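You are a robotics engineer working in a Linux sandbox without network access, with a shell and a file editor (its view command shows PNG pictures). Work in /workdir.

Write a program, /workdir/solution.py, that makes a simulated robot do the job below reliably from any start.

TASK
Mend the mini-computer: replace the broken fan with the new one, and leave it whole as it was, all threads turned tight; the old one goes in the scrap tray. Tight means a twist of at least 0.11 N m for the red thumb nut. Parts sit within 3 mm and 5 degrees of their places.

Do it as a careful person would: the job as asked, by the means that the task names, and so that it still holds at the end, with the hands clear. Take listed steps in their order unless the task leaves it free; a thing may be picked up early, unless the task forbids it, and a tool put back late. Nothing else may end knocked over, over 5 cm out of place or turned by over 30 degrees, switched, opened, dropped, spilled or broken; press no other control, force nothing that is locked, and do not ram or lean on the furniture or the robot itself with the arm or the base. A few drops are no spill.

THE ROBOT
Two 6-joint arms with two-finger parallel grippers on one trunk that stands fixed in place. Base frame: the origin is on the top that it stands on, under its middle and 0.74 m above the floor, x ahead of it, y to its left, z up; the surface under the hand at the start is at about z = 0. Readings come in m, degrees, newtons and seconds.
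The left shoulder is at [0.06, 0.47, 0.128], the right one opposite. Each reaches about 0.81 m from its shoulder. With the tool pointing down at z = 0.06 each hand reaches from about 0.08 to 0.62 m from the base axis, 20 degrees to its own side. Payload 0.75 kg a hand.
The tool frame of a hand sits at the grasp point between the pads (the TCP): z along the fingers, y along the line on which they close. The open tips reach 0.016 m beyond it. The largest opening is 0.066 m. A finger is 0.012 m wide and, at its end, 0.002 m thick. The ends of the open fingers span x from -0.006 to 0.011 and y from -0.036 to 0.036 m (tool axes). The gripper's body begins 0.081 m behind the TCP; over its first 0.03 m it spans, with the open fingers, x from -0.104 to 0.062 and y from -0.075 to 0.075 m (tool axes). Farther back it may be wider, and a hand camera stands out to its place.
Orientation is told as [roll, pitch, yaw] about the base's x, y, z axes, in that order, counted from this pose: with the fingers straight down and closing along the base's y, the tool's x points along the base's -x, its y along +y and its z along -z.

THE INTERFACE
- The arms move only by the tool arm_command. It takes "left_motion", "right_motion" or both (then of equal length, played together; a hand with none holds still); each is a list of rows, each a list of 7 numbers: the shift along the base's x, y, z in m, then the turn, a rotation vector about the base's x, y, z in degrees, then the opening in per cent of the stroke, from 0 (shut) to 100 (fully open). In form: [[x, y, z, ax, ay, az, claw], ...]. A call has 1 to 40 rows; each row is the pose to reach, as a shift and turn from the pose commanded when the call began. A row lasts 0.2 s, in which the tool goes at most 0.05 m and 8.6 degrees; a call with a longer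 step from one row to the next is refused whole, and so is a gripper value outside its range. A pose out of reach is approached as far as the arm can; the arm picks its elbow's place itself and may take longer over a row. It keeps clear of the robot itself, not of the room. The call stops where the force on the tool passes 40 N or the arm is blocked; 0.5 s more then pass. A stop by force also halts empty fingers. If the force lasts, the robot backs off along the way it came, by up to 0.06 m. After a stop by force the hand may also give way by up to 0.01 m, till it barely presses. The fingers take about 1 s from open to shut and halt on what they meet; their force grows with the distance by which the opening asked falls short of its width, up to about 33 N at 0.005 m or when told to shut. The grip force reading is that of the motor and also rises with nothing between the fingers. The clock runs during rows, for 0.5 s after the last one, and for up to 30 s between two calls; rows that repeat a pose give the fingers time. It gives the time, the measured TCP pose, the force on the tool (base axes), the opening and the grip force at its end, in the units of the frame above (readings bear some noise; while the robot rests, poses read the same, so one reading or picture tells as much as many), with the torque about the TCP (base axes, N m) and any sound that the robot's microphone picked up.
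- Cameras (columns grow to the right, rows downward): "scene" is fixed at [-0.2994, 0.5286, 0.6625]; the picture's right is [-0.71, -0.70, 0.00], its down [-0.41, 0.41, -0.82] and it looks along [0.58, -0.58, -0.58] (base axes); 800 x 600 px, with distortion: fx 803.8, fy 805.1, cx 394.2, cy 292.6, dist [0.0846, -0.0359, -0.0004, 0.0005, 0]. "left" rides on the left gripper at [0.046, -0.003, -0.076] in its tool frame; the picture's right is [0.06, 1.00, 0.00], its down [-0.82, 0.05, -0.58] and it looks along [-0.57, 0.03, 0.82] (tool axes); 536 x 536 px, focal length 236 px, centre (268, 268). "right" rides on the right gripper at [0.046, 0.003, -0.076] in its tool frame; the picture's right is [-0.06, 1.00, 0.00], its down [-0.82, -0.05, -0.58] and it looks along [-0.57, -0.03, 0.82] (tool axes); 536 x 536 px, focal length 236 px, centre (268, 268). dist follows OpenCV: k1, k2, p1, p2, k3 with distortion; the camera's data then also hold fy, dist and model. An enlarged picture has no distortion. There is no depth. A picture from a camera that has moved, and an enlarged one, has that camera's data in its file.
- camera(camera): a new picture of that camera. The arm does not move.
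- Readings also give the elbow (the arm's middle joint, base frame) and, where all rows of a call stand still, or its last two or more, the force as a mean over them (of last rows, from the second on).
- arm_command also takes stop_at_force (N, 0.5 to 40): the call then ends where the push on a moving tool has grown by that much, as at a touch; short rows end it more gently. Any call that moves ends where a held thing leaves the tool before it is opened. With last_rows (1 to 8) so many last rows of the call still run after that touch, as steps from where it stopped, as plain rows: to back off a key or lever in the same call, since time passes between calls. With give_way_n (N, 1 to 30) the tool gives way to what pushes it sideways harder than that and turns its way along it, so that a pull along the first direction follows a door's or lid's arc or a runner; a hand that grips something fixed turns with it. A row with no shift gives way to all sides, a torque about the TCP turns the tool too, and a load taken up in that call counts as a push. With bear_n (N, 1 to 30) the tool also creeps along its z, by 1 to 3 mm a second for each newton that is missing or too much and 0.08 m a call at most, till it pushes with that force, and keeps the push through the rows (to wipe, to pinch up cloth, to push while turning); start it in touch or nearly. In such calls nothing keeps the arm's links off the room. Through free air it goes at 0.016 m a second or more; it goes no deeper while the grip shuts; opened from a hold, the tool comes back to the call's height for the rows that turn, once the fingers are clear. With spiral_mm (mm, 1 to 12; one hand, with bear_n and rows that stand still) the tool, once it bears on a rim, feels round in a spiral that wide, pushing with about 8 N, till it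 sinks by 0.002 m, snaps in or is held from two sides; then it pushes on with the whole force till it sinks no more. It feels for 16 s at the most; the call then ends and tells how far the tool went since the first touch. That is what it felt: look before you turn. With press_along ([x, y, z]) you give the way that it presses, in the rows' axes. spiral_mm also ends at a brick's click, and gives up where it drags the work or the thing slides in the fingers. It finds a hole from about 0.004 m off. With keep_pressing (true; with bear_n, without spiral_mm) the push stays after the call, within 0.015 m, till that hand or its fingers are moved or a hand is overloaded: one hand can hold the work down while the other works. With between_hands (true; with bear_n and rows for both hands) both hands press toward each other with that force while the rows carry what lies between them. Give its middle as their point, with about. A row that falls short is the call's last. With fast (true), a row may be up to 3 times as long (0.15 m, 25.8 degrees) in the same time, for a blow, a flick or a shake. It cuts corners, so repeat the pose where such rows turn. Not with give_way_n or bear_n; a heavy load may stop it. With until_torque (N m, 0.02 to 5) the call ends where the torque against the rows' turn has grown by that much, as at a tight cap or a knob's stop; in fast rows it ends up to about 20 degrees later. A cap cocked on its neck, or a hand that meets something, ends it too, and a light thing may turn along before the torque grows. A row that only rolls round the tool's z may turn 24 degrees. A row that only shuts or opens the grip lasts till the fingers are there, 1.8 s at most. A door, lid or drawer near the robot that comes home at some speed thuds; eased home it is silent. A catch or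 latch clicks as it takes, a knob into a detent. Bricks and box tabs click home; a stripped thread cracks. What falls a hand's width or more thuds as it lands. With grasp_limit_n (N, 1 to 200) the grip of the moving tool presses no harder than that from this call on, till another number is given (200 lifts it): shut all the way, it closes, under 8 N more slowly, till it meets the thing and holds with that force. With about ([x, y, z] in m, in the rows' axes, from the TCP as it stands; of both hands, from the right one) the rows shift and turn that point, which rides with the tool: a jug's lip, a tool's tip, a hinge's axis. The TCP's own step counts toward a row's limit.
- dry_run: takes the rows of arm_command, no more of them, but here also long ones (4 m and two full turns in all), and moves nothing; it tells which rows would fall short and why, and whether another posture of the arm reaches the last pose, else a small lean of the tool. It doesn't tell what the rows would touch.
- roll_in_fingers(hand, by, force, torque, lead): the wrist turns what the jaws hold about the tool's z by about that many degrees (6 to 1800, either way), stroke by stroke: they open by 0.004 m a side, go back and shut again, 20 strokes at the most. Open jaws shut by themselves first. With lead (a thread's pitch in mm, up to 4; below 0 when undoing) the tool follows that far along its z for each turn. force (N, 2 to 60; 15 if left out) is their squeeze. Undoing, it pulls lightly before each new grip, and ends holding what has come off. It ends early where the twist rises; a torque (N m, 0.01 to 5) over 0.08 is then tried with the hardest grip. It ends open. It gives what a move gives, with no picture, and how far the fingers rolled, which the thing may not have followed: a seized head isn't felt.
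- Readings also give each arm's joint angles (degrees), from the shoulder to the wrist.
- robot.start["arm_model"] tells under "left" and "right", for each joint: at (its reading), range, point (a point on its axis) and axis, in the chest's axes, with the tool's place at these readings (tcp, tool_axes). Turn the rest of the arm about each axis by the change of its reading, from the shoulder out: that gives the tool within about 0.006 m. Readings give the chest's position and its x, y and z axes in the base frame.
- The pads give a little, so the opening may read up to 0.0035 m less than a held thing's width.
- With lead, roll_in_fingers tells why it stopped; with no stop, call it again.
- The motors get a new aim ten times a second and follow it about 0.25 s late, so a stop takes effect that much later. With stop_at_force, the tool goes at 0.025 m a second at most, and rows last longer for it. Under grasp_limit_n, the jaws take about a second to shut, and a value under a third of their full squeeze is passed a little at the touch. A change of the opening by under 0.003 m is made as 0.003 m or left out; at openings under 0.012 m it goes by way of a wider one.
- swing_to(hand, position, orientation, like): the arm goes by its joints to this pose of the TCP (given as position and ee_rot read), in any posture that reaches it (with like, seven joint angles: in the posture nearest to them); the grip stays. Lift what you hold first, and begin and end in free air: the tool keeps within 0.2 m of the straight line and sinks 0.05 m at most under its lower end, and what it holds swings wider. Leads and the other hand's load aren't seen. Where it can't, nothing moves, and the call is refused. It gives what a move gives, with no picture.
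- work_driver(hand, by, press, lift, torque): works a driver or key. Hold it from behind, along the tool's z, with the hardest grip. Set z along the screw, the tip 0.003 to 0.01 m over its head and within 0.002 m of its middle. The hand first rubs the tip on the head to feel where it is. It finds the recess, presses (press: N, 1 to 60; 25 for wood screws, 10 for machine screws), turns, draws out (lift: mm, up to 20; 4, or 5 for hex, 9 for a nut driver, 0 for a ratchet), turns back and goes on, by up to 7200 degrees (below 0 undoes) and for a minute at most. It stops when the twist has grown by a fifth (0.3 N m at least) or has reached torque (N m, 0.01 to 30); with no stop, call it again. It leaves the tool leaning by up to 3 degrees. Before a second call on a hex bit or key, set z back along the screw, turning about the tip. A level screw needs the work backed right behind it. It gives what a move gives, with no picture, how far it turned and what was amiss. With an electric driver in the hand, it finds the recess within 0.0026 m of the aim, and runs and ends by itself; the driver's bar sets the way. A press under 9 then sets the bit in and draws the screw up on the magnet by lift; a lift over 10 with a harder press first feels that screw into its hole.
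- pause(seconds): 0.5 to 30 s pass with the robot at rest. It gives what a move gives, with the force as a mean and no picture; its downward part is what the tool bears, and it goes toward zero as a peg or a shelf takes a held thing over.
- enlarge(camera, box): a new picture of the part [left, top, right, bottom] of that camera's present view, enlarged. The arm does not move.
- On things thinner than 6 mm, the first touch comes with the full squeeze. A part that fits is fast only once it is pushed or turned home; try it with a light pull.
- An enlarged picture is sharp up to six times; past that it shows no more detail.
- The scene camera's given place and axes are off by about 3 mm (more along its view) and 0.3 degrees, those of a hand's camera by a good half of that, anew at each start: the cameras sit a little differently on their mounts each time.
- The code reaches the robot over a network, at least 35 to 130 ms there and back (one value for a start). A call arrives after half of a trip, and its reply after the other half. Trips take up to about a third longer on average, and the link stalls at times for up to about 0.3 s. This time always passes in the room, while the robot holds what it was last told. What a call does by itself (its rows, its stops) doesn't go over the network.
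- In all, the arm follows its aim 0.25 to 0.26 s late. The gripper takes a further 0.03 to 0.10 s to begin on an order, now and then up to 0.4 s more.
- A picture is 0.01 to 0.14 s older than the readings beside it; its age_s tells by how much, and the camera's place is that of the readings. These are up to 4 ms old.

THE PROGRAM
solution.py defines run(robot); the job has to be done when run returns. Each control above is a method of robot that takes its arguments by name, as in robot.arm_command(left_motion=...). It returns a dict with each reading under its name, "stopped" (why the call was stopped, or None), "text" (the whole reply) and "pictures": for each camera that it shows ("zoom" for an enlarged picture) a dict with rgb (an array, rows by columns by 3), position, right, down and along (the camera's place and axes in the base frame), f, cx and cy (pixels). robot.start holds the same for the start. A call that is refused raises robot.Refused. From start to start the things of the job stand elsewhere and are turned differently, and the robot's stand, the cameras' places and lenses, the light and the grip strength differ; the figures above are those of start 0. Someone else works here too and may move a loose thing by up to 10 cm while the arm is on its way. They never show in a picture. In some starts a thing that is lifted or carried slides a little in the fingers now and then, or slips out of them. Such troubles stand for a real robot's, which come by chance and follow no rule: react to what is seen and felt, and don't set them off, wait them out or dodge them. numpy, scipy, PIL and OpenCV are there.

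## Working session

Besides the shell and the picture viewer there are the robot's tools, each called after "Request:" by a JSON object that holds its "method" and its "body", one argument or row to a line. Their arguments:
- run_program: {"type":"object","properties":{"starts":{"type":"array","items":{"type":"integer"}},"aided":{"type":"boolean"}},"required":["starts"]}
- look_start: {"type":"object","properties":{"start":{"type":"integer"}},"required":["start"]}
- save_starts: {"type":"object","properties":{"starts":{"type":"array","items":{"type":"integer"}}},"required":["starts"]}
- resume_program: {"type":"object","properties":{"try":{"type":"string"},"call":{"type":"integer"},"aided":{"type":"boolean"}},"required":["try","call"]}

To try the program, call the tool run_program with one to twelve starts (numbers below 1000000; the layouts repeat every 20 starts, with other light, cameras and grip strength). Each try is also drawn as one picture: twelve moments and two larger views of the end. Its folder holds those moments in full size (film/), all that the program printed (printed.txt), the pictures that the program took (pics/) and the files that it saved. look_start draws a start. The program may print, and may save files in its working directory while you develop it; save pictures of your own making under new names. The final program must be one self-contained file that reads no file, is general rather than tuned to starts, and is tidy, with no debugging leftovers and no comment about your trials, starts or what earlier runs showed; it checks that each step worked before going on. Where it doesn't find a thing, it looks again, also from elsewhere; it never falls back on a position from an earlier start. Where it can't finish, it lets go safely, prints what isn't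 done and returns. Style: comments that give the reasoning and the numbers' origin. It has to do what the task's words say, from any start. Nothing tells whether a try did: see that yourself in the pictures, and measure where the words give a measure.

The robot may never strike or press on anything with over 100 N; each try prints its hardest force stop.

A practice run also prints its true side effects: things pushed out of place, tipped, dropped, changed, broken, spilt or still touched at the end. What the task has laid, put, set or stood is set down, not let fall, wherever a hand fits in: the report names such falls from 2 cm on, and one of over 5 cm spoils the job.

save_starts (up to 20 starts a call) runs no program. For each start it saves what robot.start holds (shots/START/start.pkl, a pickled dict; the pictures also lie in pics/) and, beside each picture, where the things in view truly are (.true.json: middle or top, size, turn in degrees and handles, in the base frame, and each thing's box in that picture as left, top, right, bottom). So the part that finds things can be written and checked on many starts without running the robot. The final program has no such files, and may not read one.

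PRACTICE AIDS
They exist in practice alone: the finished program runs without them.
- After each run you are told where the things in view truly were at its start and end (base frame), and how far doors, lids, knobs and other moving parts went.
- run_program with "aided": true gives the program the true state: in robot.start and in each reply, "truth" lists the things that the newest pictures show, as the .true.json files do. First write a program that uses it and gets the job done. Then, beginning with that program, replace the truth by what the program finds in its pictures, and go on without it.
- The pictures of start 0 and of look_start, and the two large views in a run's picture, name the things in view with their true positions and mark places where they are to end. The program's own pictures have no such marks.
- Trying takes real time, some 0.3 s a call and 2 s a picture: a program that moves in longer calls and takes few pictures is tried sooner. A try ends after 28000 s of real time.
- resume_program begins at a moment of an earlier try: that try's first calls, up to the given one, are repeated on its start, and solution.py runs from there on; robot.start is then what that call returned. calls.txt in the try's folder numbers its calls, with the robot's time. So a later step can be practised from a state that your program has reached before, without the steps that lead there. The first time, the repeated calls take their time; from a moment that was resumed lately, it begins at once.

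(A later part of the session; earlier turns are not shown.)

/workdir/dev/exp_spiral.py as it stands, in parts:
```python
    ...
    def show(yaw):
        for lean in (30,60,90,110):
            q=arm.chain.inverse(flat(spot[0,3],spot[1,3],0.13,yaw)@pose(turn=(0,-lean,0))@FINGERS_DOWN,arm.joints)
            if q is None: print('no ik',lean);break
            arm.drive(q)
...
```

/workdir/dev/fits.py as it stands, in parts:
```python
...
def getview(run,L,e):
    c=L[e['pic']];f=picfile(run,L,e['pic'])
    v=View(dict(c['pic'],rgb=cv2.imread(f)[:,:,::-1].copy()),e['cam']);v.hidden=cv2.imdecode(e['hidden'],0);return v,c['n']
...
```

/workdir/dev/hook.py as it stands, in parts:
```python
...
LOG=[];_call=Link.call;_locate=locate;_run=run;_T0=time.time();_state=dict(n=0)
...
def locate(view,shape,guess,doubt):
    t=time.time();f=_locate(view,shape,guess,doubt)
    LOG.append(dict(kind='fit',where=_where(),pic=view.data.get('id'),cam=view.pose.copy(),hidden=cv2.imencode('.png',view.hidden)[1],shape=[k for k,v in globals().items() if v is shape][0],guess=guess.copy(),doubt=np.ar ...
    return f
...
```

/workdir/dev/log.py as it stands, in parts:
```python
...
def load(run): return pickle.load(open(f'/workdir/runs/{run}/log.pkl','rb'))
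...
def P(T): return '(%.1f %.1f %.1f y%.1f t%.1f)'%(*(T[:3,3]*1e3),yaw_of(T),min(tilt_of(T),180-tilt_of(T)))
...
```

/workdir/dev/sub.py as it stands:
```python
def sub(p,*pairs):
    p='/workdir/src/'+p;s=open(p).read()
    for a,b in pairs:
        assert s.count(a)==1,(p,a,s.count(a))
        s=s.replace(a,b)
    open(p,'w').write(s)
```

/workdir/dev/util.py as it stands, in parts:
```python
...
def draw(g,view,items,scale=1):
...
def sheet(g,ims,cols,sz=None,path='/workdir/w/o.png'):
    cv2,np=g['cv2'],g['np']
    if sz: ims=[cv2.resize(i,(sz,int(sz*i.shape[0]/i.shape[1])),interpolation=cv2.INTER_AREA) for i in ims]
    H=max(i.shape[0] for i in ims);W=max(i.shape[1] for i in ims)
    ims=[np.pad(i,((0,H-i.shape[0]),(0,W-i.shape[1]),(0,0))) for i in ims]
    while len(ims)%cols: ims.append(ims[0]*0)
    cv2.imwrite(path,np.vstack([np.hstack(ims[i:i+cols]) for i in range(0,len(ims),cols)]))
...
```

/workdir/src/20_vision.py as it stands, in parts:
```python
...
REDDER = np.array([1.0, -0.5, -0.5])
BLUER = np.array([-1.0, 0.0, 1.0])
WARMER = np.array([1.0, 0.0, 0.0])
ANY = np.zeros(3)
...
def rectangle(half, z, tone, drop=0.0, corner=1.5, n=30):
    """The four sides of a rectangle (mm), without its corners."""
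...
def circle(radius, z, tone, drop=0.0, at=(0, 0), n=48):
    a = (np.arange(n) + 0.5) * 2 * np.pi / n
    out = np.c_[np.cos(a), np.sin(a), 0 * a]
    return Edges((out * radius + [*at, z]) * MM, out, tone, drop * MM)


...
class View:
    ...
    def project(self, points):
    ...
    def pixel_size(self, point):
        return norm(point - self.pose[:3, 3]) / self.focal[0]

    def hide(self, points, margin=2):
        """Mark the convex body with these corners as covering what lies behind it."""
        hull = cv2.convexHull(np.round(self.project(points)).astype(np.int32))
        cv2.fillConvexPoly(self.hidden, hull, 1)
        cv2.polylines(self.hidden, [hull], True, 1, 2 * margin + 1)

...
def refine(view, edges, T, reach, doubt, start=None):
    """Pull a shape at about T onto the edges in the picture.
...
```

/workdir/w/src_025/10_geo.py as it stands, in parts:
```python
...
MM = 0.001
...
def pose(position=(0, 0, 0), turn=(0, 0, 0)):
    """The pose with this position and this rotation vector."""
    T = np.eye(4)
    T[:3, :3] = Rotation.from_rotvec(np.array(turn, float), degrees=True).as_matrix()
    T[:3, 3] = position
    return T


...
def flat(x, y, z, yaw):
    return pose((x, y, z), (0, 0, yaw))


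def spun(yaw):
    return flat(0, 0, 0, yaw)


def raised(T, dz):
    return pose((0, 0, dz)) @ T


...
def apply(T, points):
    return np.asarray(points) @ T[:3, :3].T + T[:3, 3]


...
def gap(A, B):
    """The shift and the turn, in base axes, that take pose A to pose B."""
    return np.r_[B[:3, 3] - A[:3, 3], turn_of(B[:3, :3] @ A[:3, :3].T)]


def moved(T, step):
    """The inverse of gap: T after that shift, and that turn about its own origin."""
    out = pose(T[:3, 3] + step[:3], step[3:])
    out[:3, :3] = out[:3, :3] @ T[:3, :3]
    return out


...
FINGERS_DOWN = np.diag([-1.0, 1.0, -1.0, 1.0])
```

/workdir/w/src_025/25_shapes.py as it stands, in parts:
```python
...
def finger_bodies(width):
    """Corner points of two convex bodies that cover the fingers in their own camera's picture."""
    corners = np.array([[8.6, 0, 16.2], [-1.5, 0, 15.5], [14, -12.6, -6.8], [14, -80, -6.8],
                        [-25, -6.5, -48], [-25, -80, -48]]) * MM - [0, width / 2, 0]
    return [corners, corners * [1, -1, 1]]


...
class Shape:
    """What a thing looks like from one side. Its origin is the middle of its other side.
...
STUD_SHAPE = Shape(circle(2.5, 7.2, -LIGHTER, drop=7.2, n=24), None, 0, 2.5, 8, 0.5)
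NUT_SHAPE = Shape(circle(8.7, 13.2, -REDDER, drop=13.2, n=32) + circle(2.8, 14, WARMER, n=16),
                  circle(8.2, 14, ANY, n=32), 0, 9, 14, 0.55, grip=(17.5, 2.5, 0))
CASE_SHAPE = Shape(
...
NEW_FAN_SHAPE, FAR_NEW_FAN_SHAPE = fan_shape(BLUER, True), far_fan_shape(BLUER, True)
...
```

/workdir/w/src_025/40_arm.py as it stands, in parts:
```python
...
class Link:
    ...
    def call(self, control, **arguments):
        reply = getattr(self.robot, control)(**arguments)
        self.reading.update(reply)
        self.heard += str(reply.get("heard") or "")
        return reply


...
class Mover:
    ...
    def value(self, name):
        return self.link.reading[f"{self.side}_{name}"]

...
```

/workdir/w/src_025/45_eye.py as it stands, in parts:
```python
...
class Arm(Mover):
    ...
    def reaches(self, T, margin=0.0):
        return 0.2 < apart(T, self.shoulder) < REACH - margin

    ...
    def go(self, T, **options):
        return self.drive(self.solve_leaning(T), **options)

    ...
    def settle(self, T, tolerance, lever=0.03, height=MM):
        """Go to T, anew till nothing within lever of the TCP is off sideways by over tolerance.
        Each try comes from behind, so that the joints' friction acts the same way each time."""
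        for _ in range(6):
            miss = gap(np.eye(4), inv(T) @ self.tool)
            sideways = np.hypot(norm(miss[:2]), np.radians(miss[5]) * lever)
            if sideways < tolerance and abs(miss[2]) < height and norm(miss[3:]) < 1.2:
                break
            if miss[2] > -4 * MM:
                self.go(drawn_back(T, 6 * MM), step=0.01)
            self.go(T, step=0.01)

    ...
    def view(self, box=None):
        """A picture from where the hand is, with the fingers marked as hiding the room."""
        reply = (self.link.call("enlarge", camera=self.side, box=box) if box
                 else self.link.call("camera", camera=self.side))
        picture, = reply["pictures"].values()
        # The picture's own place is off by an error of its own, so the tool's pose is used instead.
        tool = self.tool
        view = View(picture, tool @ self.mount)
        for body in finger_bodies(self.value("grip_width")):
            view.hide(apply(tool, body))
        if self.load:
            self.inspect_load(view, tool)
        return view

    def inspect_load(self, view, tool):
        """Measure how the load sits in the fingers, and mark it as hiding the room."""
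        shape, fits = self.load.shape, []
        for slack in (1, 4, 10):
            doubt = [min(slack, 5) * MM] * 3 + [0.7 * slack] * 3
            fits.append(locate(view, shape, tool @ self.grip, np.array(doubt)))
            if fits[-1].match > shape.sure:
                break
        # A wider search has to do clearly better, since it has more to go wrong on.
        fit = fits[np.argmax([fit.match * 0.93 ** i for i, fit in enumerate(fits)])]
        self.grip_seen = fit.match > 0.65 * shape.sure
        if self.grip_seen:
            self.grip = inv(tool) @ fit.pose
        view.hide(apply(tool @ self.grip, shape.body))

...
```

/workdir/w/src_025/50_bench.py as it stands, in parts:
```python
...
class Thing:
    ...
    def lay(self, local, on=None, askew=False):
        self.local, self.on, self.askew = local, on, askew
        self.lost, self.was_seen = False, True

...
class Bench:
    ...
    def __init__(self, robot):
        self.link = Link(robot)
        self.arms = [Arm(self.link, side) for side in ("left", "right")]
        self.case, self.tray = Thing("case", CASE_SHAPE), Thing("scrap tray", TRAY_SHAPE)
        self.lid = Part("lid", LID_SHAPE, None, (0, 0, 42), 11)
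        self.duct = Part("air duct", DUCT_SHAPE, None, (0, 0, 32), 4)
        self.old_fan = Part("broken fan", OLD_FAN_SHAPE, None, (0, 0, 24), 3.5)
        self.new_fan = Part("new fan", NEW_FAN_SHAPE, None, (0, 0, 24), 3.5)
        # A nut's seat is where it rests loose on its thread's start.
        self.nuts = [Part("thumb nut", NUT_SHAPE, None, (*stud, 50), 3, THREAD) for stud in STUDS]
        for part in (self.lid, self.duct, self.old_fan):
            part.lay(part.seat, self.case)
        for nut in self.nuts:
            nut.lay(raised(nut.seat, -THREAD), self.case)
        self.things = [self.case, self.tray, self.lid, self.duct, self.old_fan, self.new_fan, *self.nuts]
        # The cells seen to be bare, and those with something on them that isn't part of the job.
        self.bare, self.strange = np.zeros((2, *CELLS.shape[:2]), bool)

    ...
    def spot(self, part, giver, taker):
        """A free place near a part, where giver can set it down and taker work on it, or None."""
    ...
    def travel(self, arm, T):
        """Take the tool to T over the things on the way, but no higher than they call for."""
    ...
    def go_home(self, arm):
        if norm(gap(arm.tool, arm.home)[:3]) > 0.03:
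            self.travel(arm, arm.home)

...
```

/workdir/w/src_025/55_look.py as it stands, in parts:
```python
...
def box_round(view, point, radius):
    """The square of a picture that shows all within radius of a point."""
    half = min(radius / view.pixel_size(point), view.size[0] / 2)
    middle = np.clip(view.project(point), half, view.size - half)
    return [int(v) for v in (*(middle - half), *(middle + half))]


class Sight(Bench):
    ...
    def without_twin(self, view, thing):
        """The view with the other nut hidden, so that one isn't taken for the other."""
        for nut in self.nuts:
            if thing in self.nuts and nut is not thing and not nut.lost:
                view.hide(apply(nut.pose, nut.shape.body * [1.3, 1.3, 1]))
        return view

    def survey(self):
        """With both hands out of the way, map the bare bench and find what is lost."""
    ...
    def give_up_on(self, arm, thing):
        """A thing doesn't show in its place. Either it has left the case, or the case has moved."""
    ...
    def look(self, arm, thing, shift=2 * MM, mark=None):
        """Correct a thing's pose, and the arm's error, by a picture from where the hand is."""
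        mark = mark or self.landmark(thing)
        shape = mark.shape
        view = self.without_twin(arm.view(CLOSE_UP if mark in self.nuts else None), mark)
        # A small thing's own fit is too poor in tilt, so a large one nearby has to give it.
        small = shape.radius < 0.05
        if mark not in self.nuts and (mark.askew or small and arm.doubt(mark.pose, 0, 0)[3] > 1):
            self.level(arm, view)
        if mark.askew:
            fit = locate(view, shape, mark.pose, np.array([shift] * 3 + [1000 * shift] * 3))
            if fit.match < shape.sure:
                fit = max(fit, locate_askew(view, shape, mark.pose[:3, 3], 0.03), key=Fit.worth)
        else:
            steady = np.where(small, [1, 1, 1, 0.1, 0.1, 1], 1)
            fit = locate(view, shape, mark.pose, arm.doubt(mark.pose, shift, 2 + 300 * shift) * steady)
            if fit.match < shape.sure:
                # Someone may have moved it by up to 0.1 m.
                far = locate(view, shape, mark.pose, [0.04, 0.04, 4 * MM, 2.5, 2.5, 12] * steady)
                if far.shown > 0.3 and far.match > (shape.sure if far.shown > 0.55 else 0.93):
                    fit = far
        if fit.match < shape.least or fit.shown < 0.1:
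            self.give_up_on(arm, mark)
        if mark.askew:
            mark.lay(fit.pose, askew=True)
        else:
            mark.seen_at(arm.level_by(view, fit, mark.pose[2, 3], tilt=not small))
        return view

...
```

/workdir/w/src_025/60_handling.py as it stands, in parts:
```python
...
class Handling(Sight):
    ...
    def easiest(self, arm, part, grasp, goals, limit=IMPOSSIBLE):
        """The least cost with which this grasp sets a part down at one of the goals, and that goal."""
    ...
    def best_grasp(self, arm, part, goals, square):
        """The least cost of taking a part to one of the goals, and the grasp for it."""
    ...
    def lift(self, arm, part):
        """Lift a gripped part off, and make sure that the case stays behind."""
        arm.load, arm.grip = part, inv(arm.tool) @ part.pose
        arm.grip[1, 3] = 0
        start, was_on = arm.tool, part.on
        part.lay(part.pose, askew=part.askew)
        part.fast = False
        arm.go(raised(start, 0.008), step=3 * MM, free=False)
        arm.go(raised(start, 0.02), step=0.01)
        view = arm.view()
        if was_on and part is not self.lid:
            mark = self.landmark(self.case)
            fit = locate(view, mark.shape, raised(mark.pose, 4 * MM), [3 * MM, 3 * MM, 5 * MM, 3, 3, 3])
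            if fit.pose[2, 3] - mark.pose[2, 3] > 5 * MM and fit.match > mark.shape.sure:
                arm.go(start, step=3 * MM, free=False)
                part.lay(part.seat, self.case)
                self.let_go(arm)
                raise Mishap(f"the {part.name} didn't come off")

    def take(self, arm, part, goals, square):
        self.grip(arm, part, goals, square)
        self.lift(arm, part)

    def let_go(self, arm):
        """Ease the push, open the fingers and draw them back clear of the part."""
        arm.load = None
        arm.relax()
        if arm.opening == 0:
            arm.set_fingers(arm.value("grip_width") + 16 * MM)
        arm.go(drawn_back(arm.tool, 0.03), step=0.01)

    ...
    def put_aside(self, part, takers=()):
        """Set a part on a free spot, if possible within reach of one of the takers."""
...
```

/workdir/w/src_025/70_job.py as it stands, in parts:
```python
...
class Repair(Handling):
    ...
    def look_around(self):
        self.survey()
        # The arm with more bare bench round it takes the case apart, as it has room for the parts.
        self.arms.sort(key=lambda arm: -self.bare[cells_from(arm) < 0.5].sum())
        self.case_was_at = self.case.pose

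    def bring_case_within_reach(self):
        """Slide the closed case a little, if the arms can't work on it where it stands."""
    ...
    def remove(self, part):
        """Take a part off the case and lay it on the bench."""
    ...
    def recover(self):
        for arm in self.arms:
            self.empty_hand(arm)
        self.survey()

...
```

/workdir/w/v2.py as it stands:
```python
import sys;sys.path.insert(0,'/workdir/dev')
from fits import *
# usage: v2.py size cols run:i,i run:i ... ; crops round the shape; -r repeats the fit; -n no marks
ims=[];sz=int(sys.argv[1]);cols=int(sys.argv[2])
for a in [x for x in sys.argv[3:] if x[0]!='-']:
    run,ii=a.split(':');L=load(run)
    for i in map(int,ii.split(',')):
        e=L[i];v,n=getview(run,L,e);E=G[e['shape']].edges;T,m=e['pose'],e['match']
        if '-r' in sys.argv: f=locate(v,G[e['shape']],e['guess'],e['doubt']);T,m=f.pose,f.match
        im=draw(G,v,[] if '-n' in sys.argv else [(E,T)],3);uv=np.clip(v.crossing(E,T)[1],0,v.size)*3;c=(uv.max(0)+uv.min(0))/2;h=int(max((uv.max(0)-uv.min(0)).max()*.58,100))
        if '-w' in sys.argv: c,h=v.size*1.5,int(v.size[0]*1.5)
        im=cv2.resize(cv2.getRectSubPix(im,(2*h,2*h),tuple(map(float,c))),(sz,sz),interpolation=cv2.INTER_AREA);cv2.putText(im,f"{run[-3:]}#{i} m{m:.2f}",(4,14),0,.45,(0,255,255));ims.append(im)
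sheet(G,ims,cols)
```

```bash
cd /workdir && python3 - <<'E'
import sys;sys.path.insert(0,'dev')
from log import *
L=load('025_start119')
for e in L:
    if e['kind']=='call' and 160<=e['n']<=176:
        print(e['n'],e['where'][-30:],e['r'].get('heard'),[(t['name'][-8:],np.round(np.array(t['centre'])*1e3).astype(int).tolist(),t['yaw'],t['tilt']) for t in e['truth'] or [] if 'centre' in t and ('nut' in t['name'] or t['name']=='mini-computer')])
E
python3 dev/log.py 025_start119 172 200 | cut -c1-200
```

```text
160 remove/unscrew/turn_back/roll None [('computer', [435, 240, 27], -102.0, 0), ('humb nut', [391, 309, 52], -102.0, 0), ('humb nut', [480, 170, 57], -61.0, 0)]
161 remove/unscrew/centre_on/view None [('computer', [435, 240, 27], -102.0, 0), ('humb nut', [391, 309, 52], -102.0, 0), ('humb nut', [480, 170, 57], -61.0, 0)]
162 emove/unscrew/centre_on/settle None [('computer', [435, 240, 27], -102.0, 0), ('humb nut', [391, 309, 52], -102.0, 0), ('humb nut', [480, 170, 57], -61.0, 0)]
163 emove/unscrew/centre_on/settle None [('computer', [435, 240, 27], -102.0, 0), ('humb nut', [391, 309, 52], -102.0, 0), ('humb nut', [480, 170, 57], -61.0, 0)]
164 w/turn_nut/shut_on/set_fingers None [('computer', [435, 240, 27], -102.0, 0), ('humb nut', [391, 309, 52], -102.0, 0), ('humb nut', [480, 170, 57], -62.0, 0)]
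165 remove/unscrew/turn_nut/roll None [('computer', [440, 229, 27], -96.0, 0), ('humb nut', [389, 293, 52], -96.0, 0), ('humb nut', [492, 165, 57], -69.0, 0)]
166 ecover/empty_hand/let_go/relax None [('computer', [440, 229, 27], -96.0, 0), ('humb nut', [389, 293, 52], -96.0, 0), ('humb nut', [492, 165, 57], -69.0, 0)]
167 /empty_hand/let_go/set_fingers None [('computer', [440, 229, 27], -96.0, 0), ('humb nut', [389, 293, 52], -96.0, 0), ('humb nut', [492, 165, 57], -65.0, 0)]
168 recover/empty_hand/let_go None [('computer', [440, 229, 27], -96.0, 0), ('humb nut', [389, 293, 52], -96.0, 0), ('humb nut', [492, 165, 57], -65.0, 0)]
169 cover/_s/survey/go_home/travel None [('computer', [440, 229, 27], -96.0, 0), ('humb nut', [389, 293, 52], -96.0, 0), ('humb nut', [492, 165, 57], -65.0, 0)]
170 vey/go_home/travel/get_in_step None [('computer', [440, 229, 27], -96.0, 0), ('humb nut', [389, 293, 52], -96.0, 0), ('humb nut', [492, 165, 57], -65.0, 0)]
171 cover/_s/survey/go_home/travel None [('computer', [440, 229, 27], -96.0, 0), ('humb nut', [389, 293, 52], -96.0, 0), ('humb nut', [492, 165, 57], -65.0, 0)]
172 cover/_s/survey/go_home/travel None [('computer', [440, 229, 27], -96.0, 0), ('humb nut', [389, 293, 52], -96.0, 0), ('humb nut', [492, 165, 57], -65.0, 0)]
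173 recover/_s/survey None [('computer', [440, 229, 27], -96.0, 0), ('humb nut', [389, 293, 52], -96.0, 0), ('humb nut', [492, 165, 57], -65.0, 0)]
174 recover/_s/survey/view None [('computer', [440, 229, 27], -96.0, 0), ('humb nut', [389, 293, 52], -96.0, 0), ('humb nut', [492, 165, 57], -65.0, 0)]
175 recover/_s/survey/view None [('computer', [440, 229, 27], -96.0, 0), ('humb nut', [389, 293, 52], -96.0, 0), ('humb nut', [492, 165, 57], -65.0, 0)]
176 remove/unscrew/_s/survey None [('computer', [440, 229, 27], -96.0, 0), ('humb nut', [389, 293, 52], -96.0, 0), ('humb nut', [492, 165, 57], -65.0, 0)]
172 t218 _s/survey/go_home/travel l 10 (299.3 423.4 255.6 y-0.1 t1.2) F [4, -2, 2] Tz -0.01 w16.0   
179 t220 come_over_nut/approach/set_fingers l 1 (298.6 424.3 255.1 y-0.1 t1.1) F [4, -1, 2] Tz 0.03 w36.0   
180 t225 _over_nut/approach/overlook/travel l 21 (413.9 258.8 191.0 y-164.2 t1.3) F [-5, 3, -1] Tz -0.01 w36.0   
181 t226 _over_nut/approach/overlook/travel l 2 (420.2 240.5 179.4 y-179.9 t1.4) F [-4, 3, -2] Tz 0.02 w36.0   
182 t227 _over_nut/approach/overlook/travel l 1 (421.0 242.2 151.4 y-179.8 t4.6) F [0, -1, 1] Tz 0.00 w36.0   
   183 fit#293 nut/approach/overlook/look LID (437.8 230.9 43.2 y-94.6 t0.2) d [6.8, -9.8, 1.2, -0.2, 0.1, 4.9] m0.87 s0.81
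184 t229 ove/unscrew/come_over_nut/approach l 4 (488.6 166.5 86.5 y-175.6 t5.4) F [-6, 4, -1] Tz 0.02 w36.0   
   185 fit#297 ome_over_nut/approach/look NUT (490.4 168.8 51.7 y-94.6 t0.0) d [-0.7, -0.1, 1.7, -0.0, 0.0, -0.0] m0.68 s1.00
186 t231 emove/unscrew/come_over_nut/settle l 1 (491.6 168.8 89.2 y-179.8 t5.0) F [2, -1, -2] Tz 0.02 w36.0   
187 t232 emove/unscrew/come_over_nut/settle l 1 (491.1 167.9 89.1 y179.7 t5.2) F [4, -2, 1] Tz -0.02 w36.0   
188 t232 emove/unscrew/come_over_nut/settle l 1 (490.0 168.5 92.6 y-180.0 t5.4) F [1, -2, -3] Tz -0.01 w36.0   
189 t233 emove/unscrew/come_over_nut/settle l 1 (488.8 170.8 84.6 y179.8 t5.0) F [1, -1, 2] Tz -0.03 w36.0   
190 t234 emove/unscrew/come_over_nut/settle l 1 (489.7 168.9 91.9 y179.9 t5.4) F [-7, 4, 0] Tz 0.02 w36.0   
191 t235 emove/unscrew/come_over_nut/settle l 1 (490.1 168.9 87.3 y179.9 t5.3) F [4, -2, 1] Tz -0.02 w36.0   
192 t236 remove/unscrew/come_over_nut l 2 (491.1 168.0 72.3 y-180.0 t5.3) F [0, 0, 2] Tz -0.01 w36.0   
   193 fit#313 remove/unscrew/centre_on NUT (490.9 168.6 50.0 y-94.6 t0.0) d [0.4, -0.1, 0.0, -0.0, 0.0, -0.0] m0.72 s1.00
194 t237 screw/turn_nut/shut_on/set_fingers l 1 (491.3 168.5 71.8 y179.7 t5.2) F [0, 0, 7] Tz -0.02 w15.7   
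195 t239 remove/unscrew/turn_nut/roll l 7 (490.4 168.7 71.6 y-20.9 t5.1) F [3, -2, 8] Tz -0.08 w15.7   
196 t241 remove/unscrew/lift l 3 (490.3 169.0 81.0 y-20.6 t5.1) F [1, -1, -3] Tz 0.01 w15.7   
197 t242 remove/unscrew/lift l 2 (491.0 168.4 94.5 y-21.0 t5.1) F [1, -1, -3] Tz 0.00 w15.7   
   198 fit#321 rew/lift/view/inspect_load NUT (491.9 168.0 71.7 y-94.7 t0.4) d [0.3, -0.2, -1.2, 0.1, 0.5, -0.0] m0.78 s0.69
   198 fit#322 remove/unscrew/lift LID (437.7 231.4 41.4 y-94.8 t0.3) d [0.0, 0.3, -4.6, 0.0, 0.3, -0.2] m0.99 s0.40
199 t243 remove/unscrew/set_down/travel l 1 (491.4 168.3 96.9 y-21.0 t5.1) F [-2, 2, -2] Tz 0.01 w15.7   
200 t245 remove/unscrew/set_down/travel l 6 (343.4 88.1 97.6 y-26.1 t4.5) F [6, -6, 0] Tz -0.04 w15.7   
```

```bash
cd /workdir && python3 - <<'E'
import sys;sys.path.insert(0,'dev')
from sub import sub
sub('25_shapes.py',("""NUT_SHAPE = Shape(circle(8.7, 13.2, -REDDER, drop=13.2, n=32) + circle(2.8, 14, WARMER, n=16),
                  circle(8.2, 14, ANY, n=32), 0, 9, 14, 0.55, grip=(17.5, 2.5, 0))""",
"""NUT_SHAPE = Shape(circle(8.75, 13.1, -REDDER, n=44) + circle(2.78, 14, WARMER, n=24),
                  circle(8.2, 14, ANY, n=16), 0, 9, 14, 0.6, grip=(17.5, 2.5, 0))"""))
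sub('45_eye.py',("""        for body in finger_bodies(self.value("grip_width")):
""","""        # The pads sink into a load, which then hides them.
        for body in finger_bodies(self.load.shape.width + MM if self.load else self.value("grip_width")):
"""),("fit.match * 0.93 ** i","fit.match * 0.87 ** i"),
("""        for _ in range(6):
            miss = gap(np.eye(4), inv(T) @ self.tool)
""","""        idle = self.value("ft_force")[2]
        for _ in range(6):
            if self.value("ft_force")[2] > max(idle, 0) + 12:
                break
            miss = gap(np.eye(4), inv(T) @ self.tool)
"""),
("""        Each try comes from behind, so that the joints' friction acts the same way each time.""","""        Each try comes from behind, so that the joints' friction acts the same way each time.
        It ends early if the tool presses on something."""))
sub('55_look.py',('''        """The view with the other nut hidden, so that one isn't taken for the other."""
        for nut in self.nuts:
            if thing in self.nuts and nut is not thing and not nut.lost:
                view.hide(apply(nut.pose, nut.shape.body * [1.3, 1.3, 1]))
        return view
''','''        """The view with what could be taken for a thing hidden: the other nut, or the lid for the case."""
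        for nut in self.nuts:
            if thing in self.nuts and nut is not thing and not nut.lost:
                view.hide(apply(nut.pose, nut.shape.body * [1.3, 1.3, 1]))
        if thing is self.case and not self.lid.lost and self.lid.pose[2, 3] == 0:
            view.hide(apply(self.lid.pose, self.lid.shape.body * [1.1, 1.1, 1]))
        return view
'''),("""        if fit.match < shape.least or fit.shown < 0.1:
            self.give_up_on(arm, mark)
""","""        # Past the lid in the hand, little more than two corners of the case show.
        if fit.match < shape.least * (0.75 if arm.load is self.lid else 1) or fit.shown < 0.1:
            self.give_up_on(arm, mark)
"""))
sub('60_handling.py',("""            fit = locate(view, mark.shape, raised(mark.pose, 4 * MM), [3 * MM, 3 * MM, 5 * MM, 3, 3, 3])
            if fit.pose[2, 3] - mark.pose[2, 3] > 5 * MM and fit.match > mark.shape.sure:
""","""            stayed, came = (locate(view, mark.shape, raised(mark.pose, dz), [3 * MM, 3 * MM, 3 * MM, 2, 2, 3])
                            for dz in (0, 0.012))
            fit = came if came.match > 1.15 * stayed.match else stayed
            rise = (fit.pose @ inv(mark.pose) @ part.pose - part.pose)[2, 3]
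            if rise > 0.011 and fit.match > mark.shape.sure:
"""))
E
cat > dev/exp_flip.py <<'E'
def tr(reply,name): return [(np.round(np.array(t['centre'])*1e3).astype(int).tolist(),t['yaw'],t['tilt']) for t in reply.get('truth') or [] if 'centre' in t and name in t['name']]
def flip(r,part,name,slant=118):
    r.survey();r.fuss=lambda part,goal:0
    def goals_at(spot):
        goals=[]
        for spin in range(0,360,90):
            T=pose(turn=(slant,0,0))@spun(spin);body=apply(T,part.shape.body);T=pose(-np.r_[body.mean(0)[:2],body[:,2].min()])@T
            goals+=[spot@spun(yaw)@T for yaw in range(0,360,45)]
        return goals
    arm=r.arms[0];spot=r.spot(part,arm,arm);goals=goals_at(spot)
    cost,grasp=r.best_grasp(arm,part,goals,False);print(name,'cost',cost)
    if grasp is None: del r.fuss;return
    r.take(arm,part,goals,False)
    goal=r.easiest(arm,part,inv(arm.grip),goals)[1]
    r.travel(arm,raised(goal,0.02)@inv(arm.grip));arm.view();arm.go(raised(goal,0.004)@inv(arm.grip),step=0.01)
    print('held',tr(r.link.reading,name));r.let_go(arm);del r.fuss
    part.lay(spot);r.go_home(arm);r.link.call('camera',camera='scene');c=tr(r.link.reading,name);print('after',c)
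    c=min(c,key=lambda x:norm(np.array(x[0])/1e3-spot[:3,3]));p=np.array(c[0])/1e3;part.lay(flat(p[0],p[1],0,c[1]))
    for yaw,off,h in ((0,0,.07),(90,0,.04),(0,.1,.1),(-90,.05,.15)):
        try: r.travel(arm,flat(p[0],p[1],h,yaw)@FINGERS_DOWN@pose((off,0,0)))
        except Mishap as m: print(m);continue
        v=arm.view();v=arm.view(box_round(v,p,part.shape.radius*1.5));LOG.append(dict(kind='fit',where='flip',pic=v.data.get('id'),cam=v.pose.copy(),hidden=cv2.imencode('.png',v.hidden)[1],shape=[k for k,x in globals().items() if x is part.shape][0],guess=part.pose,doubt=None,pose=part.pose,match=0,shown=0,spread=0,t=0));print('pic',len(LOG)-1)
def _run(robot):
    r=Repair(robot);r.look_around();r.bring_case_within_reach()
    for p in (*r.nuts,r.lid,r.duct,r.old_fan): r.remove(p)
    for p,name in ((r.old_fan,'broken fan'),(r.duct,'duct'),(r.nuts[0],'nut'),(r.new_fan,'new fan')):
        try:
            if not r.arms[0].reaches(p.pose,.03): r.put_aside(p,[r.arms[0]])
            flip(r,p,name)
        except Mishap as m:
            print(name,m)
            with suppress(Mishap): r.recover()
E
python3 dev/build.py dev/hook.py dev/exp_flip.py
```

```text
1939 lines
```

Request:
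{"method": "run_program", "body": {
  "starts": [1,3,5,9],
  "aided": true
}}

```text
start 1: the program ran to its end; ended at 567 s after 481 calls; force stops 0; side effects: none; picture: runs/026_start1/film.png
truly, at the start (base frame, m): mini-computer middle [0.319, 0.28, 0.027], turned -56.0 degrees; air duct middle [0.319, 0.28, 0.041], turned -56.0 degrees; computer lid middle [0.319, 0.28, 0.051], turned -56.0 degrees; new fan middle [0.293, 0.008, 0.006], turned -80.0 degrees; red thumb nut middle [0.238, 0.296, 0.052], turned -56.0 degrees; red thumb nut middle [0.399, 0.265, 0.052], turned -56.0 degrees; broken fan middle [0.319, 0.28, 0.03], turned -56.0 degrees; scrap tray top [0.413, 0.046, 0.004], turned -47.0 degrees; hard drive middle [0.355, -0.134, 0.058], turned -90.0 degrees; hard drive middle [0.355, -0.178, 0.058], turned -90.0 degrees; scrap tray middle [0.413, 0.046, 0.013], turned -47.0 degrees; controller card middle [0.261, -0.2, 0.037], turned -90.0 degrees; hard drive middle [0.355, -0.222, 0.058], turned -90.0 degrees; server fan middle [0.455, -0.153, 0.048], turned -90.0 degrees; drive holder middle [0.368, -0.2, 0.012], turned -90.0 degrees; hard drive middle [0.355, -0.266, 0.058], turned -90.0 degrees
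truly, at the end (base frame, m): mini-computer middle [0.318, 0.281, 0.027], turned -57.0 degrees; air duct middle [0.21, 0.164, 0.009], turned -57.0 degrees; computer lid middle [0.307, 0.502, 0.009], turned -57.0 degrees; new fan middle [0.284, 0.097, 0.006], turned 119.0 degrees; red thumb nut middle [0.176, 0.255, 0.007], turned -141.0 degrees; red thumb nut middle [0.458, 0.203, 0.007], turned 129.0 degrees; scrap tray top [0.413, 0.046, 0.004], turned -47.0 degrees; scrap tray middle [0.413, 0.046, 0.013], turned -47.0 degrees; server frame middle [0.38, -0.405, 0.068], turned -90.0 degrees; drive comb middle [0.25, -0.375, 0.008], turned -90.0 degrees; hard drive middle [0.355, -0.266, 0.058], turned -90.0 degrees; hard drive middle [0.355, -0.222, 0.058], turned -90.0 degrees; front panel middle [0.412, -0.615, 0.064], turned -90.0 degrees; hard drive middle [0.355, -0.134, 0.058], turned -90.0 degrees; controller card middle [0.261, -0.2, 0.037], turned -90.0 degrees; dust screen middle [0.455, -0.247, 0.056], turned -90.0 degrees
broken fan cost 12.53825459229242
held [([436, 411, 29], 82.0, 121)]
after [([440, 427, 6], 78.0, 180)]
pic 688
pic 695
pic 702
pic 707
duct cost 15
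nut cost 15
new fan cost 13.223485960615381
held [([300, 112, 32], 126.0, 119)]
after [([284, 97, 6], 119.0, 180)]
pic 787
pic 794
pic 801
pic 806
real 635 s, fits 65 s

start 3: the program ran to its end; ended at 607 s after 474 calls; force stops 0; side effects: none; picture: runs/026_start3/film.png
truly, at the start (base frame, m): mini-computer middle [0.41, 0.174, 0.027], turned -42.0 degrees; air duct middle [0.41, 0.174, 0.041], turned -42.0 degrees; computer lid middle [0.41, 0.174, 0.051], turned -42.0 degrees; new fan middle [0.249, 0.113, 0.006], turned 17.0 degrees; red thumb nut middle [0.328, 0.169, 0.052], turned -42.0 degrees; red thumb nut middle [0.492, 0.179, 0.052], turned -42.0 degrees; broken fan middle [0.41, 0.174, 0.03], turned -42.0 degrees; scrap tray top [0.339, -0.113, 0.004], turned 31.0 degrees; scrap tray middle [0.339, -0.113, 0.013], turned 31.0 degrees; hard drive middle [0.355, -0.234, 0.058], turned -90.0 degrees; hard drive middle [0.355, -0.278, 0.058], turned -90.0 degrees; server fan middle [0.455, -0.253, 0.048], turned -90.0 degrees; hard drive middle [0.355, -0.322, 0.058], turned -90.0 degrees; controller card middle [0.261, -0.3, 0.037], turned -90.0 degrees; repair leaflet middle [0.633, 0.028, 0.133], turned -90.0 degrees; drive holder middle [0.368, -0.3, 0.012], turned -90.0 degrees
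truly, at the end (base frame, m): mini-computer middle [0.408, 0.174, 0.027], turned -43.0 degrees; air duct middle [0.48, 0.457, 0.009], turned 174.0 degrees; computer lid middle [0.291, 0.345, 0.009], turned -41.0 degrees; new fan middle [0.306, 0.086, 0.006], turned 21.0 degrees; red thumb nut middle [0.251, 0.217, 0.007], turned -132.0 degrees; red thumb nut middle [0.515, 0.316, 0.007], turned -2.0 degrees; broken fan middle [0.113, 0.194, 0.006], turned -174.0 degrees; scrap tray top [0.339, -0.113, 0.004], turned 31.0 degrees; hard drive middle [0.355, -0.366, 0.058], turned -90.0 degrees; hard drive middle [0.355, -0.322, 0.058], turned -90.0 degrees; controller card middle [0.261, -0.3, 0.037], turned -90.0 degrees; drive comb middle [0.25, -0.475, 0.008], turned -90.0 degrees; hard drive middle [0.355, -0.278, 0.058], turned -90.0 degrees; server frame middle [0.38, -0.505, 0.068], turned -90.0 degrees; dust screen middle [0.455, -0.347, 0.056], turned -90.0 degrees; hard drive middle [0.355, -0.234, 0.058], turned -90.0 degrees
broken fan cost 12.556416071518822
held [([128, 198, 25], -172.0, 119)]
after [([113, 194, 6], -174.0, 180)]
pic 680
pic 687
pic 694
pic 699
duct cost 13.869042912111059
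held [([465, 419, 31], -175.0, 116)]
after [([480, 457, 9], 174.0, 180)]
pic 768
pic 775
pic 782
pic 787
nut cost 15
new fan cost 15
real 665 s, fits 72 s

start 5: the program ran to its end; ended at 476 s after 425 calls; force stops 0; side effects: none; picture: runs/026_start5/film.png
truly, at the start (base frame, m): mini-computer middle [0.245, 0.173, 0.027], turned -89.0 degrees; air duct middle [0.245, 0.173, 0.041], turned -89.0 degrees; computer lid middle [0.245, 0.173, 0.051], turned -89.0 degrees; new fan middle [0.38, 0.227, 0.006], turned -65.0 degrees; red thumb nut middle [0.186, 0.23, 0.052], turned -89.0 degrees; red thumb nut middle [0.304, 0.116, 0.052], turned -89.0 degrees; broken fan middle [0.245, 0.173, 0.03], turned -89.0 degrees; scrap tray top [0.187, -0.014, 0.004], turned 42.0 degrees; server frame middle [0.33, -0.405, 0.068], turned -90.0 degrees; vented panel middle [0.399, -0.615, 0.064], turned -90.0 degrees; front panel middle [0.362, -0.615, 0.064], turned -90.0 degrees; panel holder middle [0.418, -0.615, 0.014], turned -90.0 degrees; server leaflet middle [0.594, -0.345, 0.133], turned -90.0 degrees; hard drive middle [0.305, -0.266, 0.058], turned -90.0 degrees; dust screen middle [0.405, -0.247, 0.056], turned -90.0 degrees; hard drive middle [0.305, -0.222, 0.058], turned -90.0 degrees
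truly, at the end (base frame, m): mini-computer middle [0.243, 0.175, 0.027], turned -89.0 degrees; air duct middle [0.3, 0.514, 0.009], turned -90.0 degrees; computer lid middle [0.352, 0.358, 0.009], turned -90.0 degrees; new fan middle [0.38, 0.227, 0.006], turned -65.0 degrees; red thumb nut middle [0.256, 0.322, 0.007], turned 174.0 degrees; red thumb nut middle [0.374, 0.125, 0.007], turned 132.0 degrees; broken fan middle [0.098, 0.218, 0.006], turned -44.0 degrees; scrap tray top [0.187, -0.014, 0.004], turned 42.0 degrees; server frame middle [0.33, -0.405, 0.068], turned -90.0 degrees; hard drive middle [0.305, -0.266, 0.058], turned -90.0 degrees; drive comb middle [0.2, -0.375, 0.008], turned -90.0 degrees; front panel middle [0.362, -0.615, 0.064], turned -90.0 degrees; hard drive middle [0.305, -0.222, 0.058], turned -90.0 degrees; dust screen middle [0.405, -0.247, 0.056], turned -90.0 degrees; vented panel middle [0.399, -0.615, 0.064], turned -90.0 degrees; hard drive middle [0.305, -0.178, 0.058], turned -90.0 degrees
broken fan cost 15
duct cost 15
nut cost 15
new fan cost 15
real 562 s, fits 64 s

start 9: the program ran to its end; ended at 545 s after 481 calls; force stops 0; side effects: none; picture: runs/026_start9/film.png
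truly, at the start (base frame, m): mini-computer middle [0.304, 0.112, 0.027], turned -128.0 degrees; air duct middle [0.304, 0.112, 0.041], turned -128.0 degrees; computer lid middle [0.304, 0.112, 0.051], turned -128.0 degrees; new fan middle [0.423, -0.15, 0.006], turned -113.0 degrees; red thumb nut middle [0.294, 0.194, 0.052], turned -128.0 degrees; red thumb nut middle [0.314, 0.031, 0.052], turned -128.0 degrees; broken fan middle [0.304, 0.112, 0.03], turned -128.0 degrees; scrap tray top [0.244, -0.204, 0.004], turned 94.0 degrees; scrap tray middle [0.244, -0.204, 0.013], turned 94.0 degrees; repair leaflet middle [0.633, -0.075, 0.133], turned -89.0 degrees; hard drive middle [0.355, -0.334, 0.058], turned -90.0 degrees; server fan middle [0.455, -0.353, 0.048], turned -90.0 degrees; hard drive middle [0.355, -0.378, 0.058], turned -90.0 degrees; controller card middle [0.261, -0.4, 0.037], turned -90.0 degrees; hard drive middle [0.355, -0.422, 0.058], turned -90.0 degrees; drive holder middle [0.367, -0.4, 0.012], turned -90.0 degrees
truly, at the end (base frame, m): mini-computer middle [0.302, 0.116, 0.027], turned -127.0 degrees; air duct middle [0.251, 0.282, 0.009], turned -127.0 degrees; computer lid middle [0.301, 0.414, 0.009], turned -127.0 degrees; new fan middle [0.182, -0.003, 0.006], turned -122.0 degrees; red thumb nut middle [0.326, 0.283, 0.007], turned 154.0 degrees; red thumb nut middle [0.133, 0.129, 0.007], turned -161.0 degrees; broken fan middle [0.156, 0.187, 0.006], turned -172.0 degrees; scrap tray top [0.244, -0.204, 0.004], turned 94.0 degrees; hard drive middle [0.355, -0.422, 0.058], turned -90.0 degrees; hard drive middle [0.355, -0.466, 0.058], turned -90.0 degrees; hard drive middle [0.355, -0.378, 0.058], turned -90.0 degrees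; controller card middle [0.261, -0.4, 0.037], turned -90.0 degrees; hard drive middle [0.355, -0.334, 0.058], turned -90.0 degrees; dust screen middle [0.455, -0.447, 0.056], turned -90.0 degrees; drive holder middle [0.367, -0.4, 0.012], turned -90.0 degrees; server fan middle [0.455, -0.353, 0.048], turned -90.0 degrees
broken fan cost 14.14117305723844
held [([178, 190, 28], -170.0, 115)]
after [([156, 187, 6], -172.0, 180)]
pic 719
pic 726
pic 733
pic 738
duct cost 15
nut cost 15
new fan cost 15
real 612 s, fits 70 s
```

```bash
cd /workdir && python3 w/v2.py 370 4 026_start1:688,695,702,707,787,794,801,806 026_start3:768,775,782,787 -n -w
```

```text
(no output)
```

View /workdir/w/o.png

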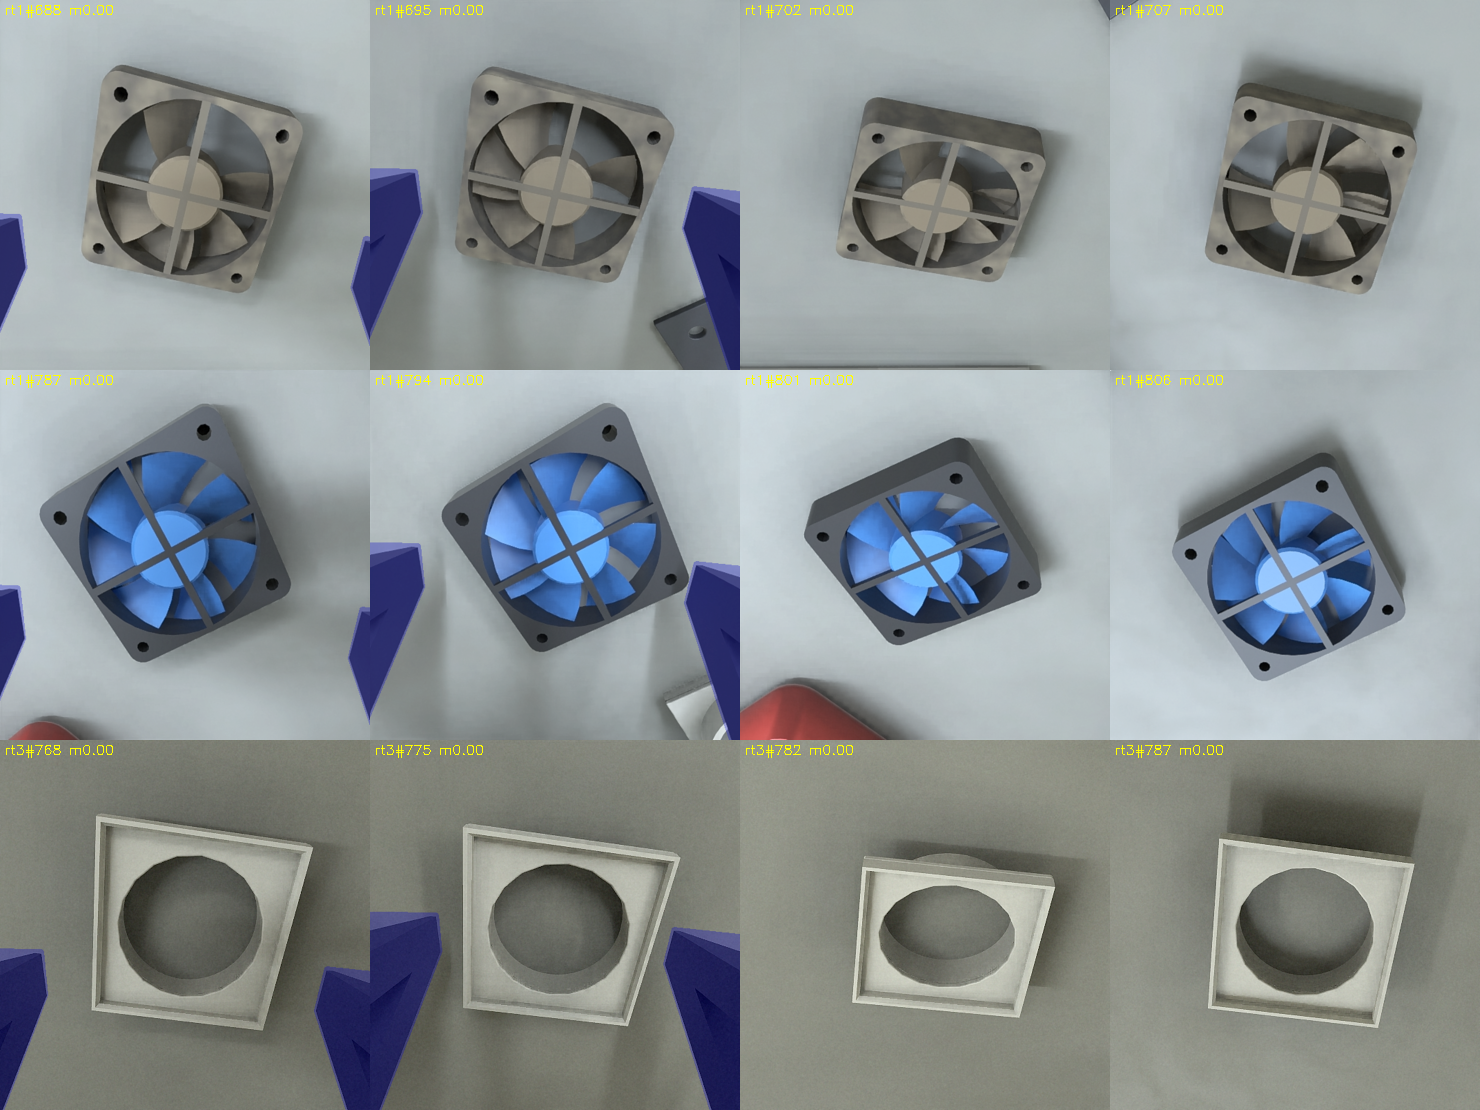

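```bash
cd /workdir && cat > w/ask0.py <<'E'
import sys;sys.path.insert(0,'/workdir/dev')
from fits import *
run='023_start13';L=load(run);ims=[]
S=NEW_FAN_SHAPE
holes=[circle(1.65,12,ANY,at=(x,y),n=4) for x in (-20.3,20.3) for y in (-20.3,20.3)]
E=rectangle(25,12,ANY,corner=4,n=6)+rectangle(25,12,ANY,drop=12,corner=4,n=6)+circle(8.2,12,BLUER,n=24)+circle(23.4,12,ANY,n=24)
E=sum(holes,E)
for i,e in enumerate(L):
    if e['kind']=='fit' and 'ASKEW' in e['where'] and i<740:
        v,n=getview(run,L,e)
        T0=pose((.277,-.056,.033))@spun(16)@pose(turn=(-45,0,0))@pose((0,0,-.006));rng=np.random.default_rng(0);d=[.006,.006,.006,5,5,5]
        b=max((refine(v,E,moved(T0,rng.normal(size=6)*d),.003,d) for k in range(60)),key=lambda f:f.match)
        b=refine(v,E,b.pose,.0006,d);on,seen=refine.last
        o=refine(v,S.edges,b.pose,.0006,d)
        s=apply(inv(b.pose),v.pose[:3,3]);print(i,P(b.pose),'angle %.0f'%np.degrees(np.arccos(s[2]/norm(s))),'px %.2f'%(v.pixel_size(b.pose[:3,3])*1e3),'m%.2f old %.2f'%(b.match,o.match),[round(on[a:c].mean(),2) for a,c in((0,24),(24,48),(48,72),(72,96),(96,112))])
        im=draw(G,v,[(E,b.pose)],4);uv=v.project(apply(b.pose,[0,0,.006]))*4;h=int(.045/v.pixel_size(b.pose[:3,3])*4)
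        ims.append(cv2.resize(cv2.getRectSubPix(im,(2*h,2*h),tuple(map(float,uv))),(490,490),interpolation=cv2.INTER_AREA))
sheet(G,ims,3)
E
python3 w/ask0.py
```

```text
699 (277.3 -58.3 28.1 y16.4 t44.4) angle 60 px 0.43 m0.77 old 0.72 [np.float64(0.92), np.float64(0.92), np.float64(0.25), np.float64(0.92), np.float64(0.88)]
707 (274.8 -56.0 29.3 y16.5 t39.3) angle 31 px 0.42 m0.55 old 0.48 [np.float64(0.88), np.float64(0.62), np.float64(0.08), np.float64(0.58), np.float64(0.62)]
714 (276.5 -58.7 29.2 y16.2 t44.2) angle 84 px 0.44 m0.68 old 0.48 [np.float64(0.83), np.float64(0.96), np.float64(0.46), np.float64(0.58), np.float64(0.5)]
721 (278.0 -58.8 28.7 y17.0 t40.4) angle 8 px 0.42 m0.56 old 0.52 [np.float64(0.79), np.float64(0.79), np.float64(0.29), np.float64(0.58), np.float64(0.25)]
728 (277.8 -60.2 29.1 y16.3 t44.8) angle 62 px 0.43 m0.66 old 0.71 [np.float64(0.67), np.float64(0.62), np.float64(0.42), np.float64(0.83), np.float64(0.81)]
735 (281.2 -58.3 25.6 y15.4 t46.1) angle 54 px 0.44 m0.71 old 0.69 [np.float64(0.67), np.float64(0.75), np.float64(0.79), np.float64(0.75), np.float64(0.5)]
```

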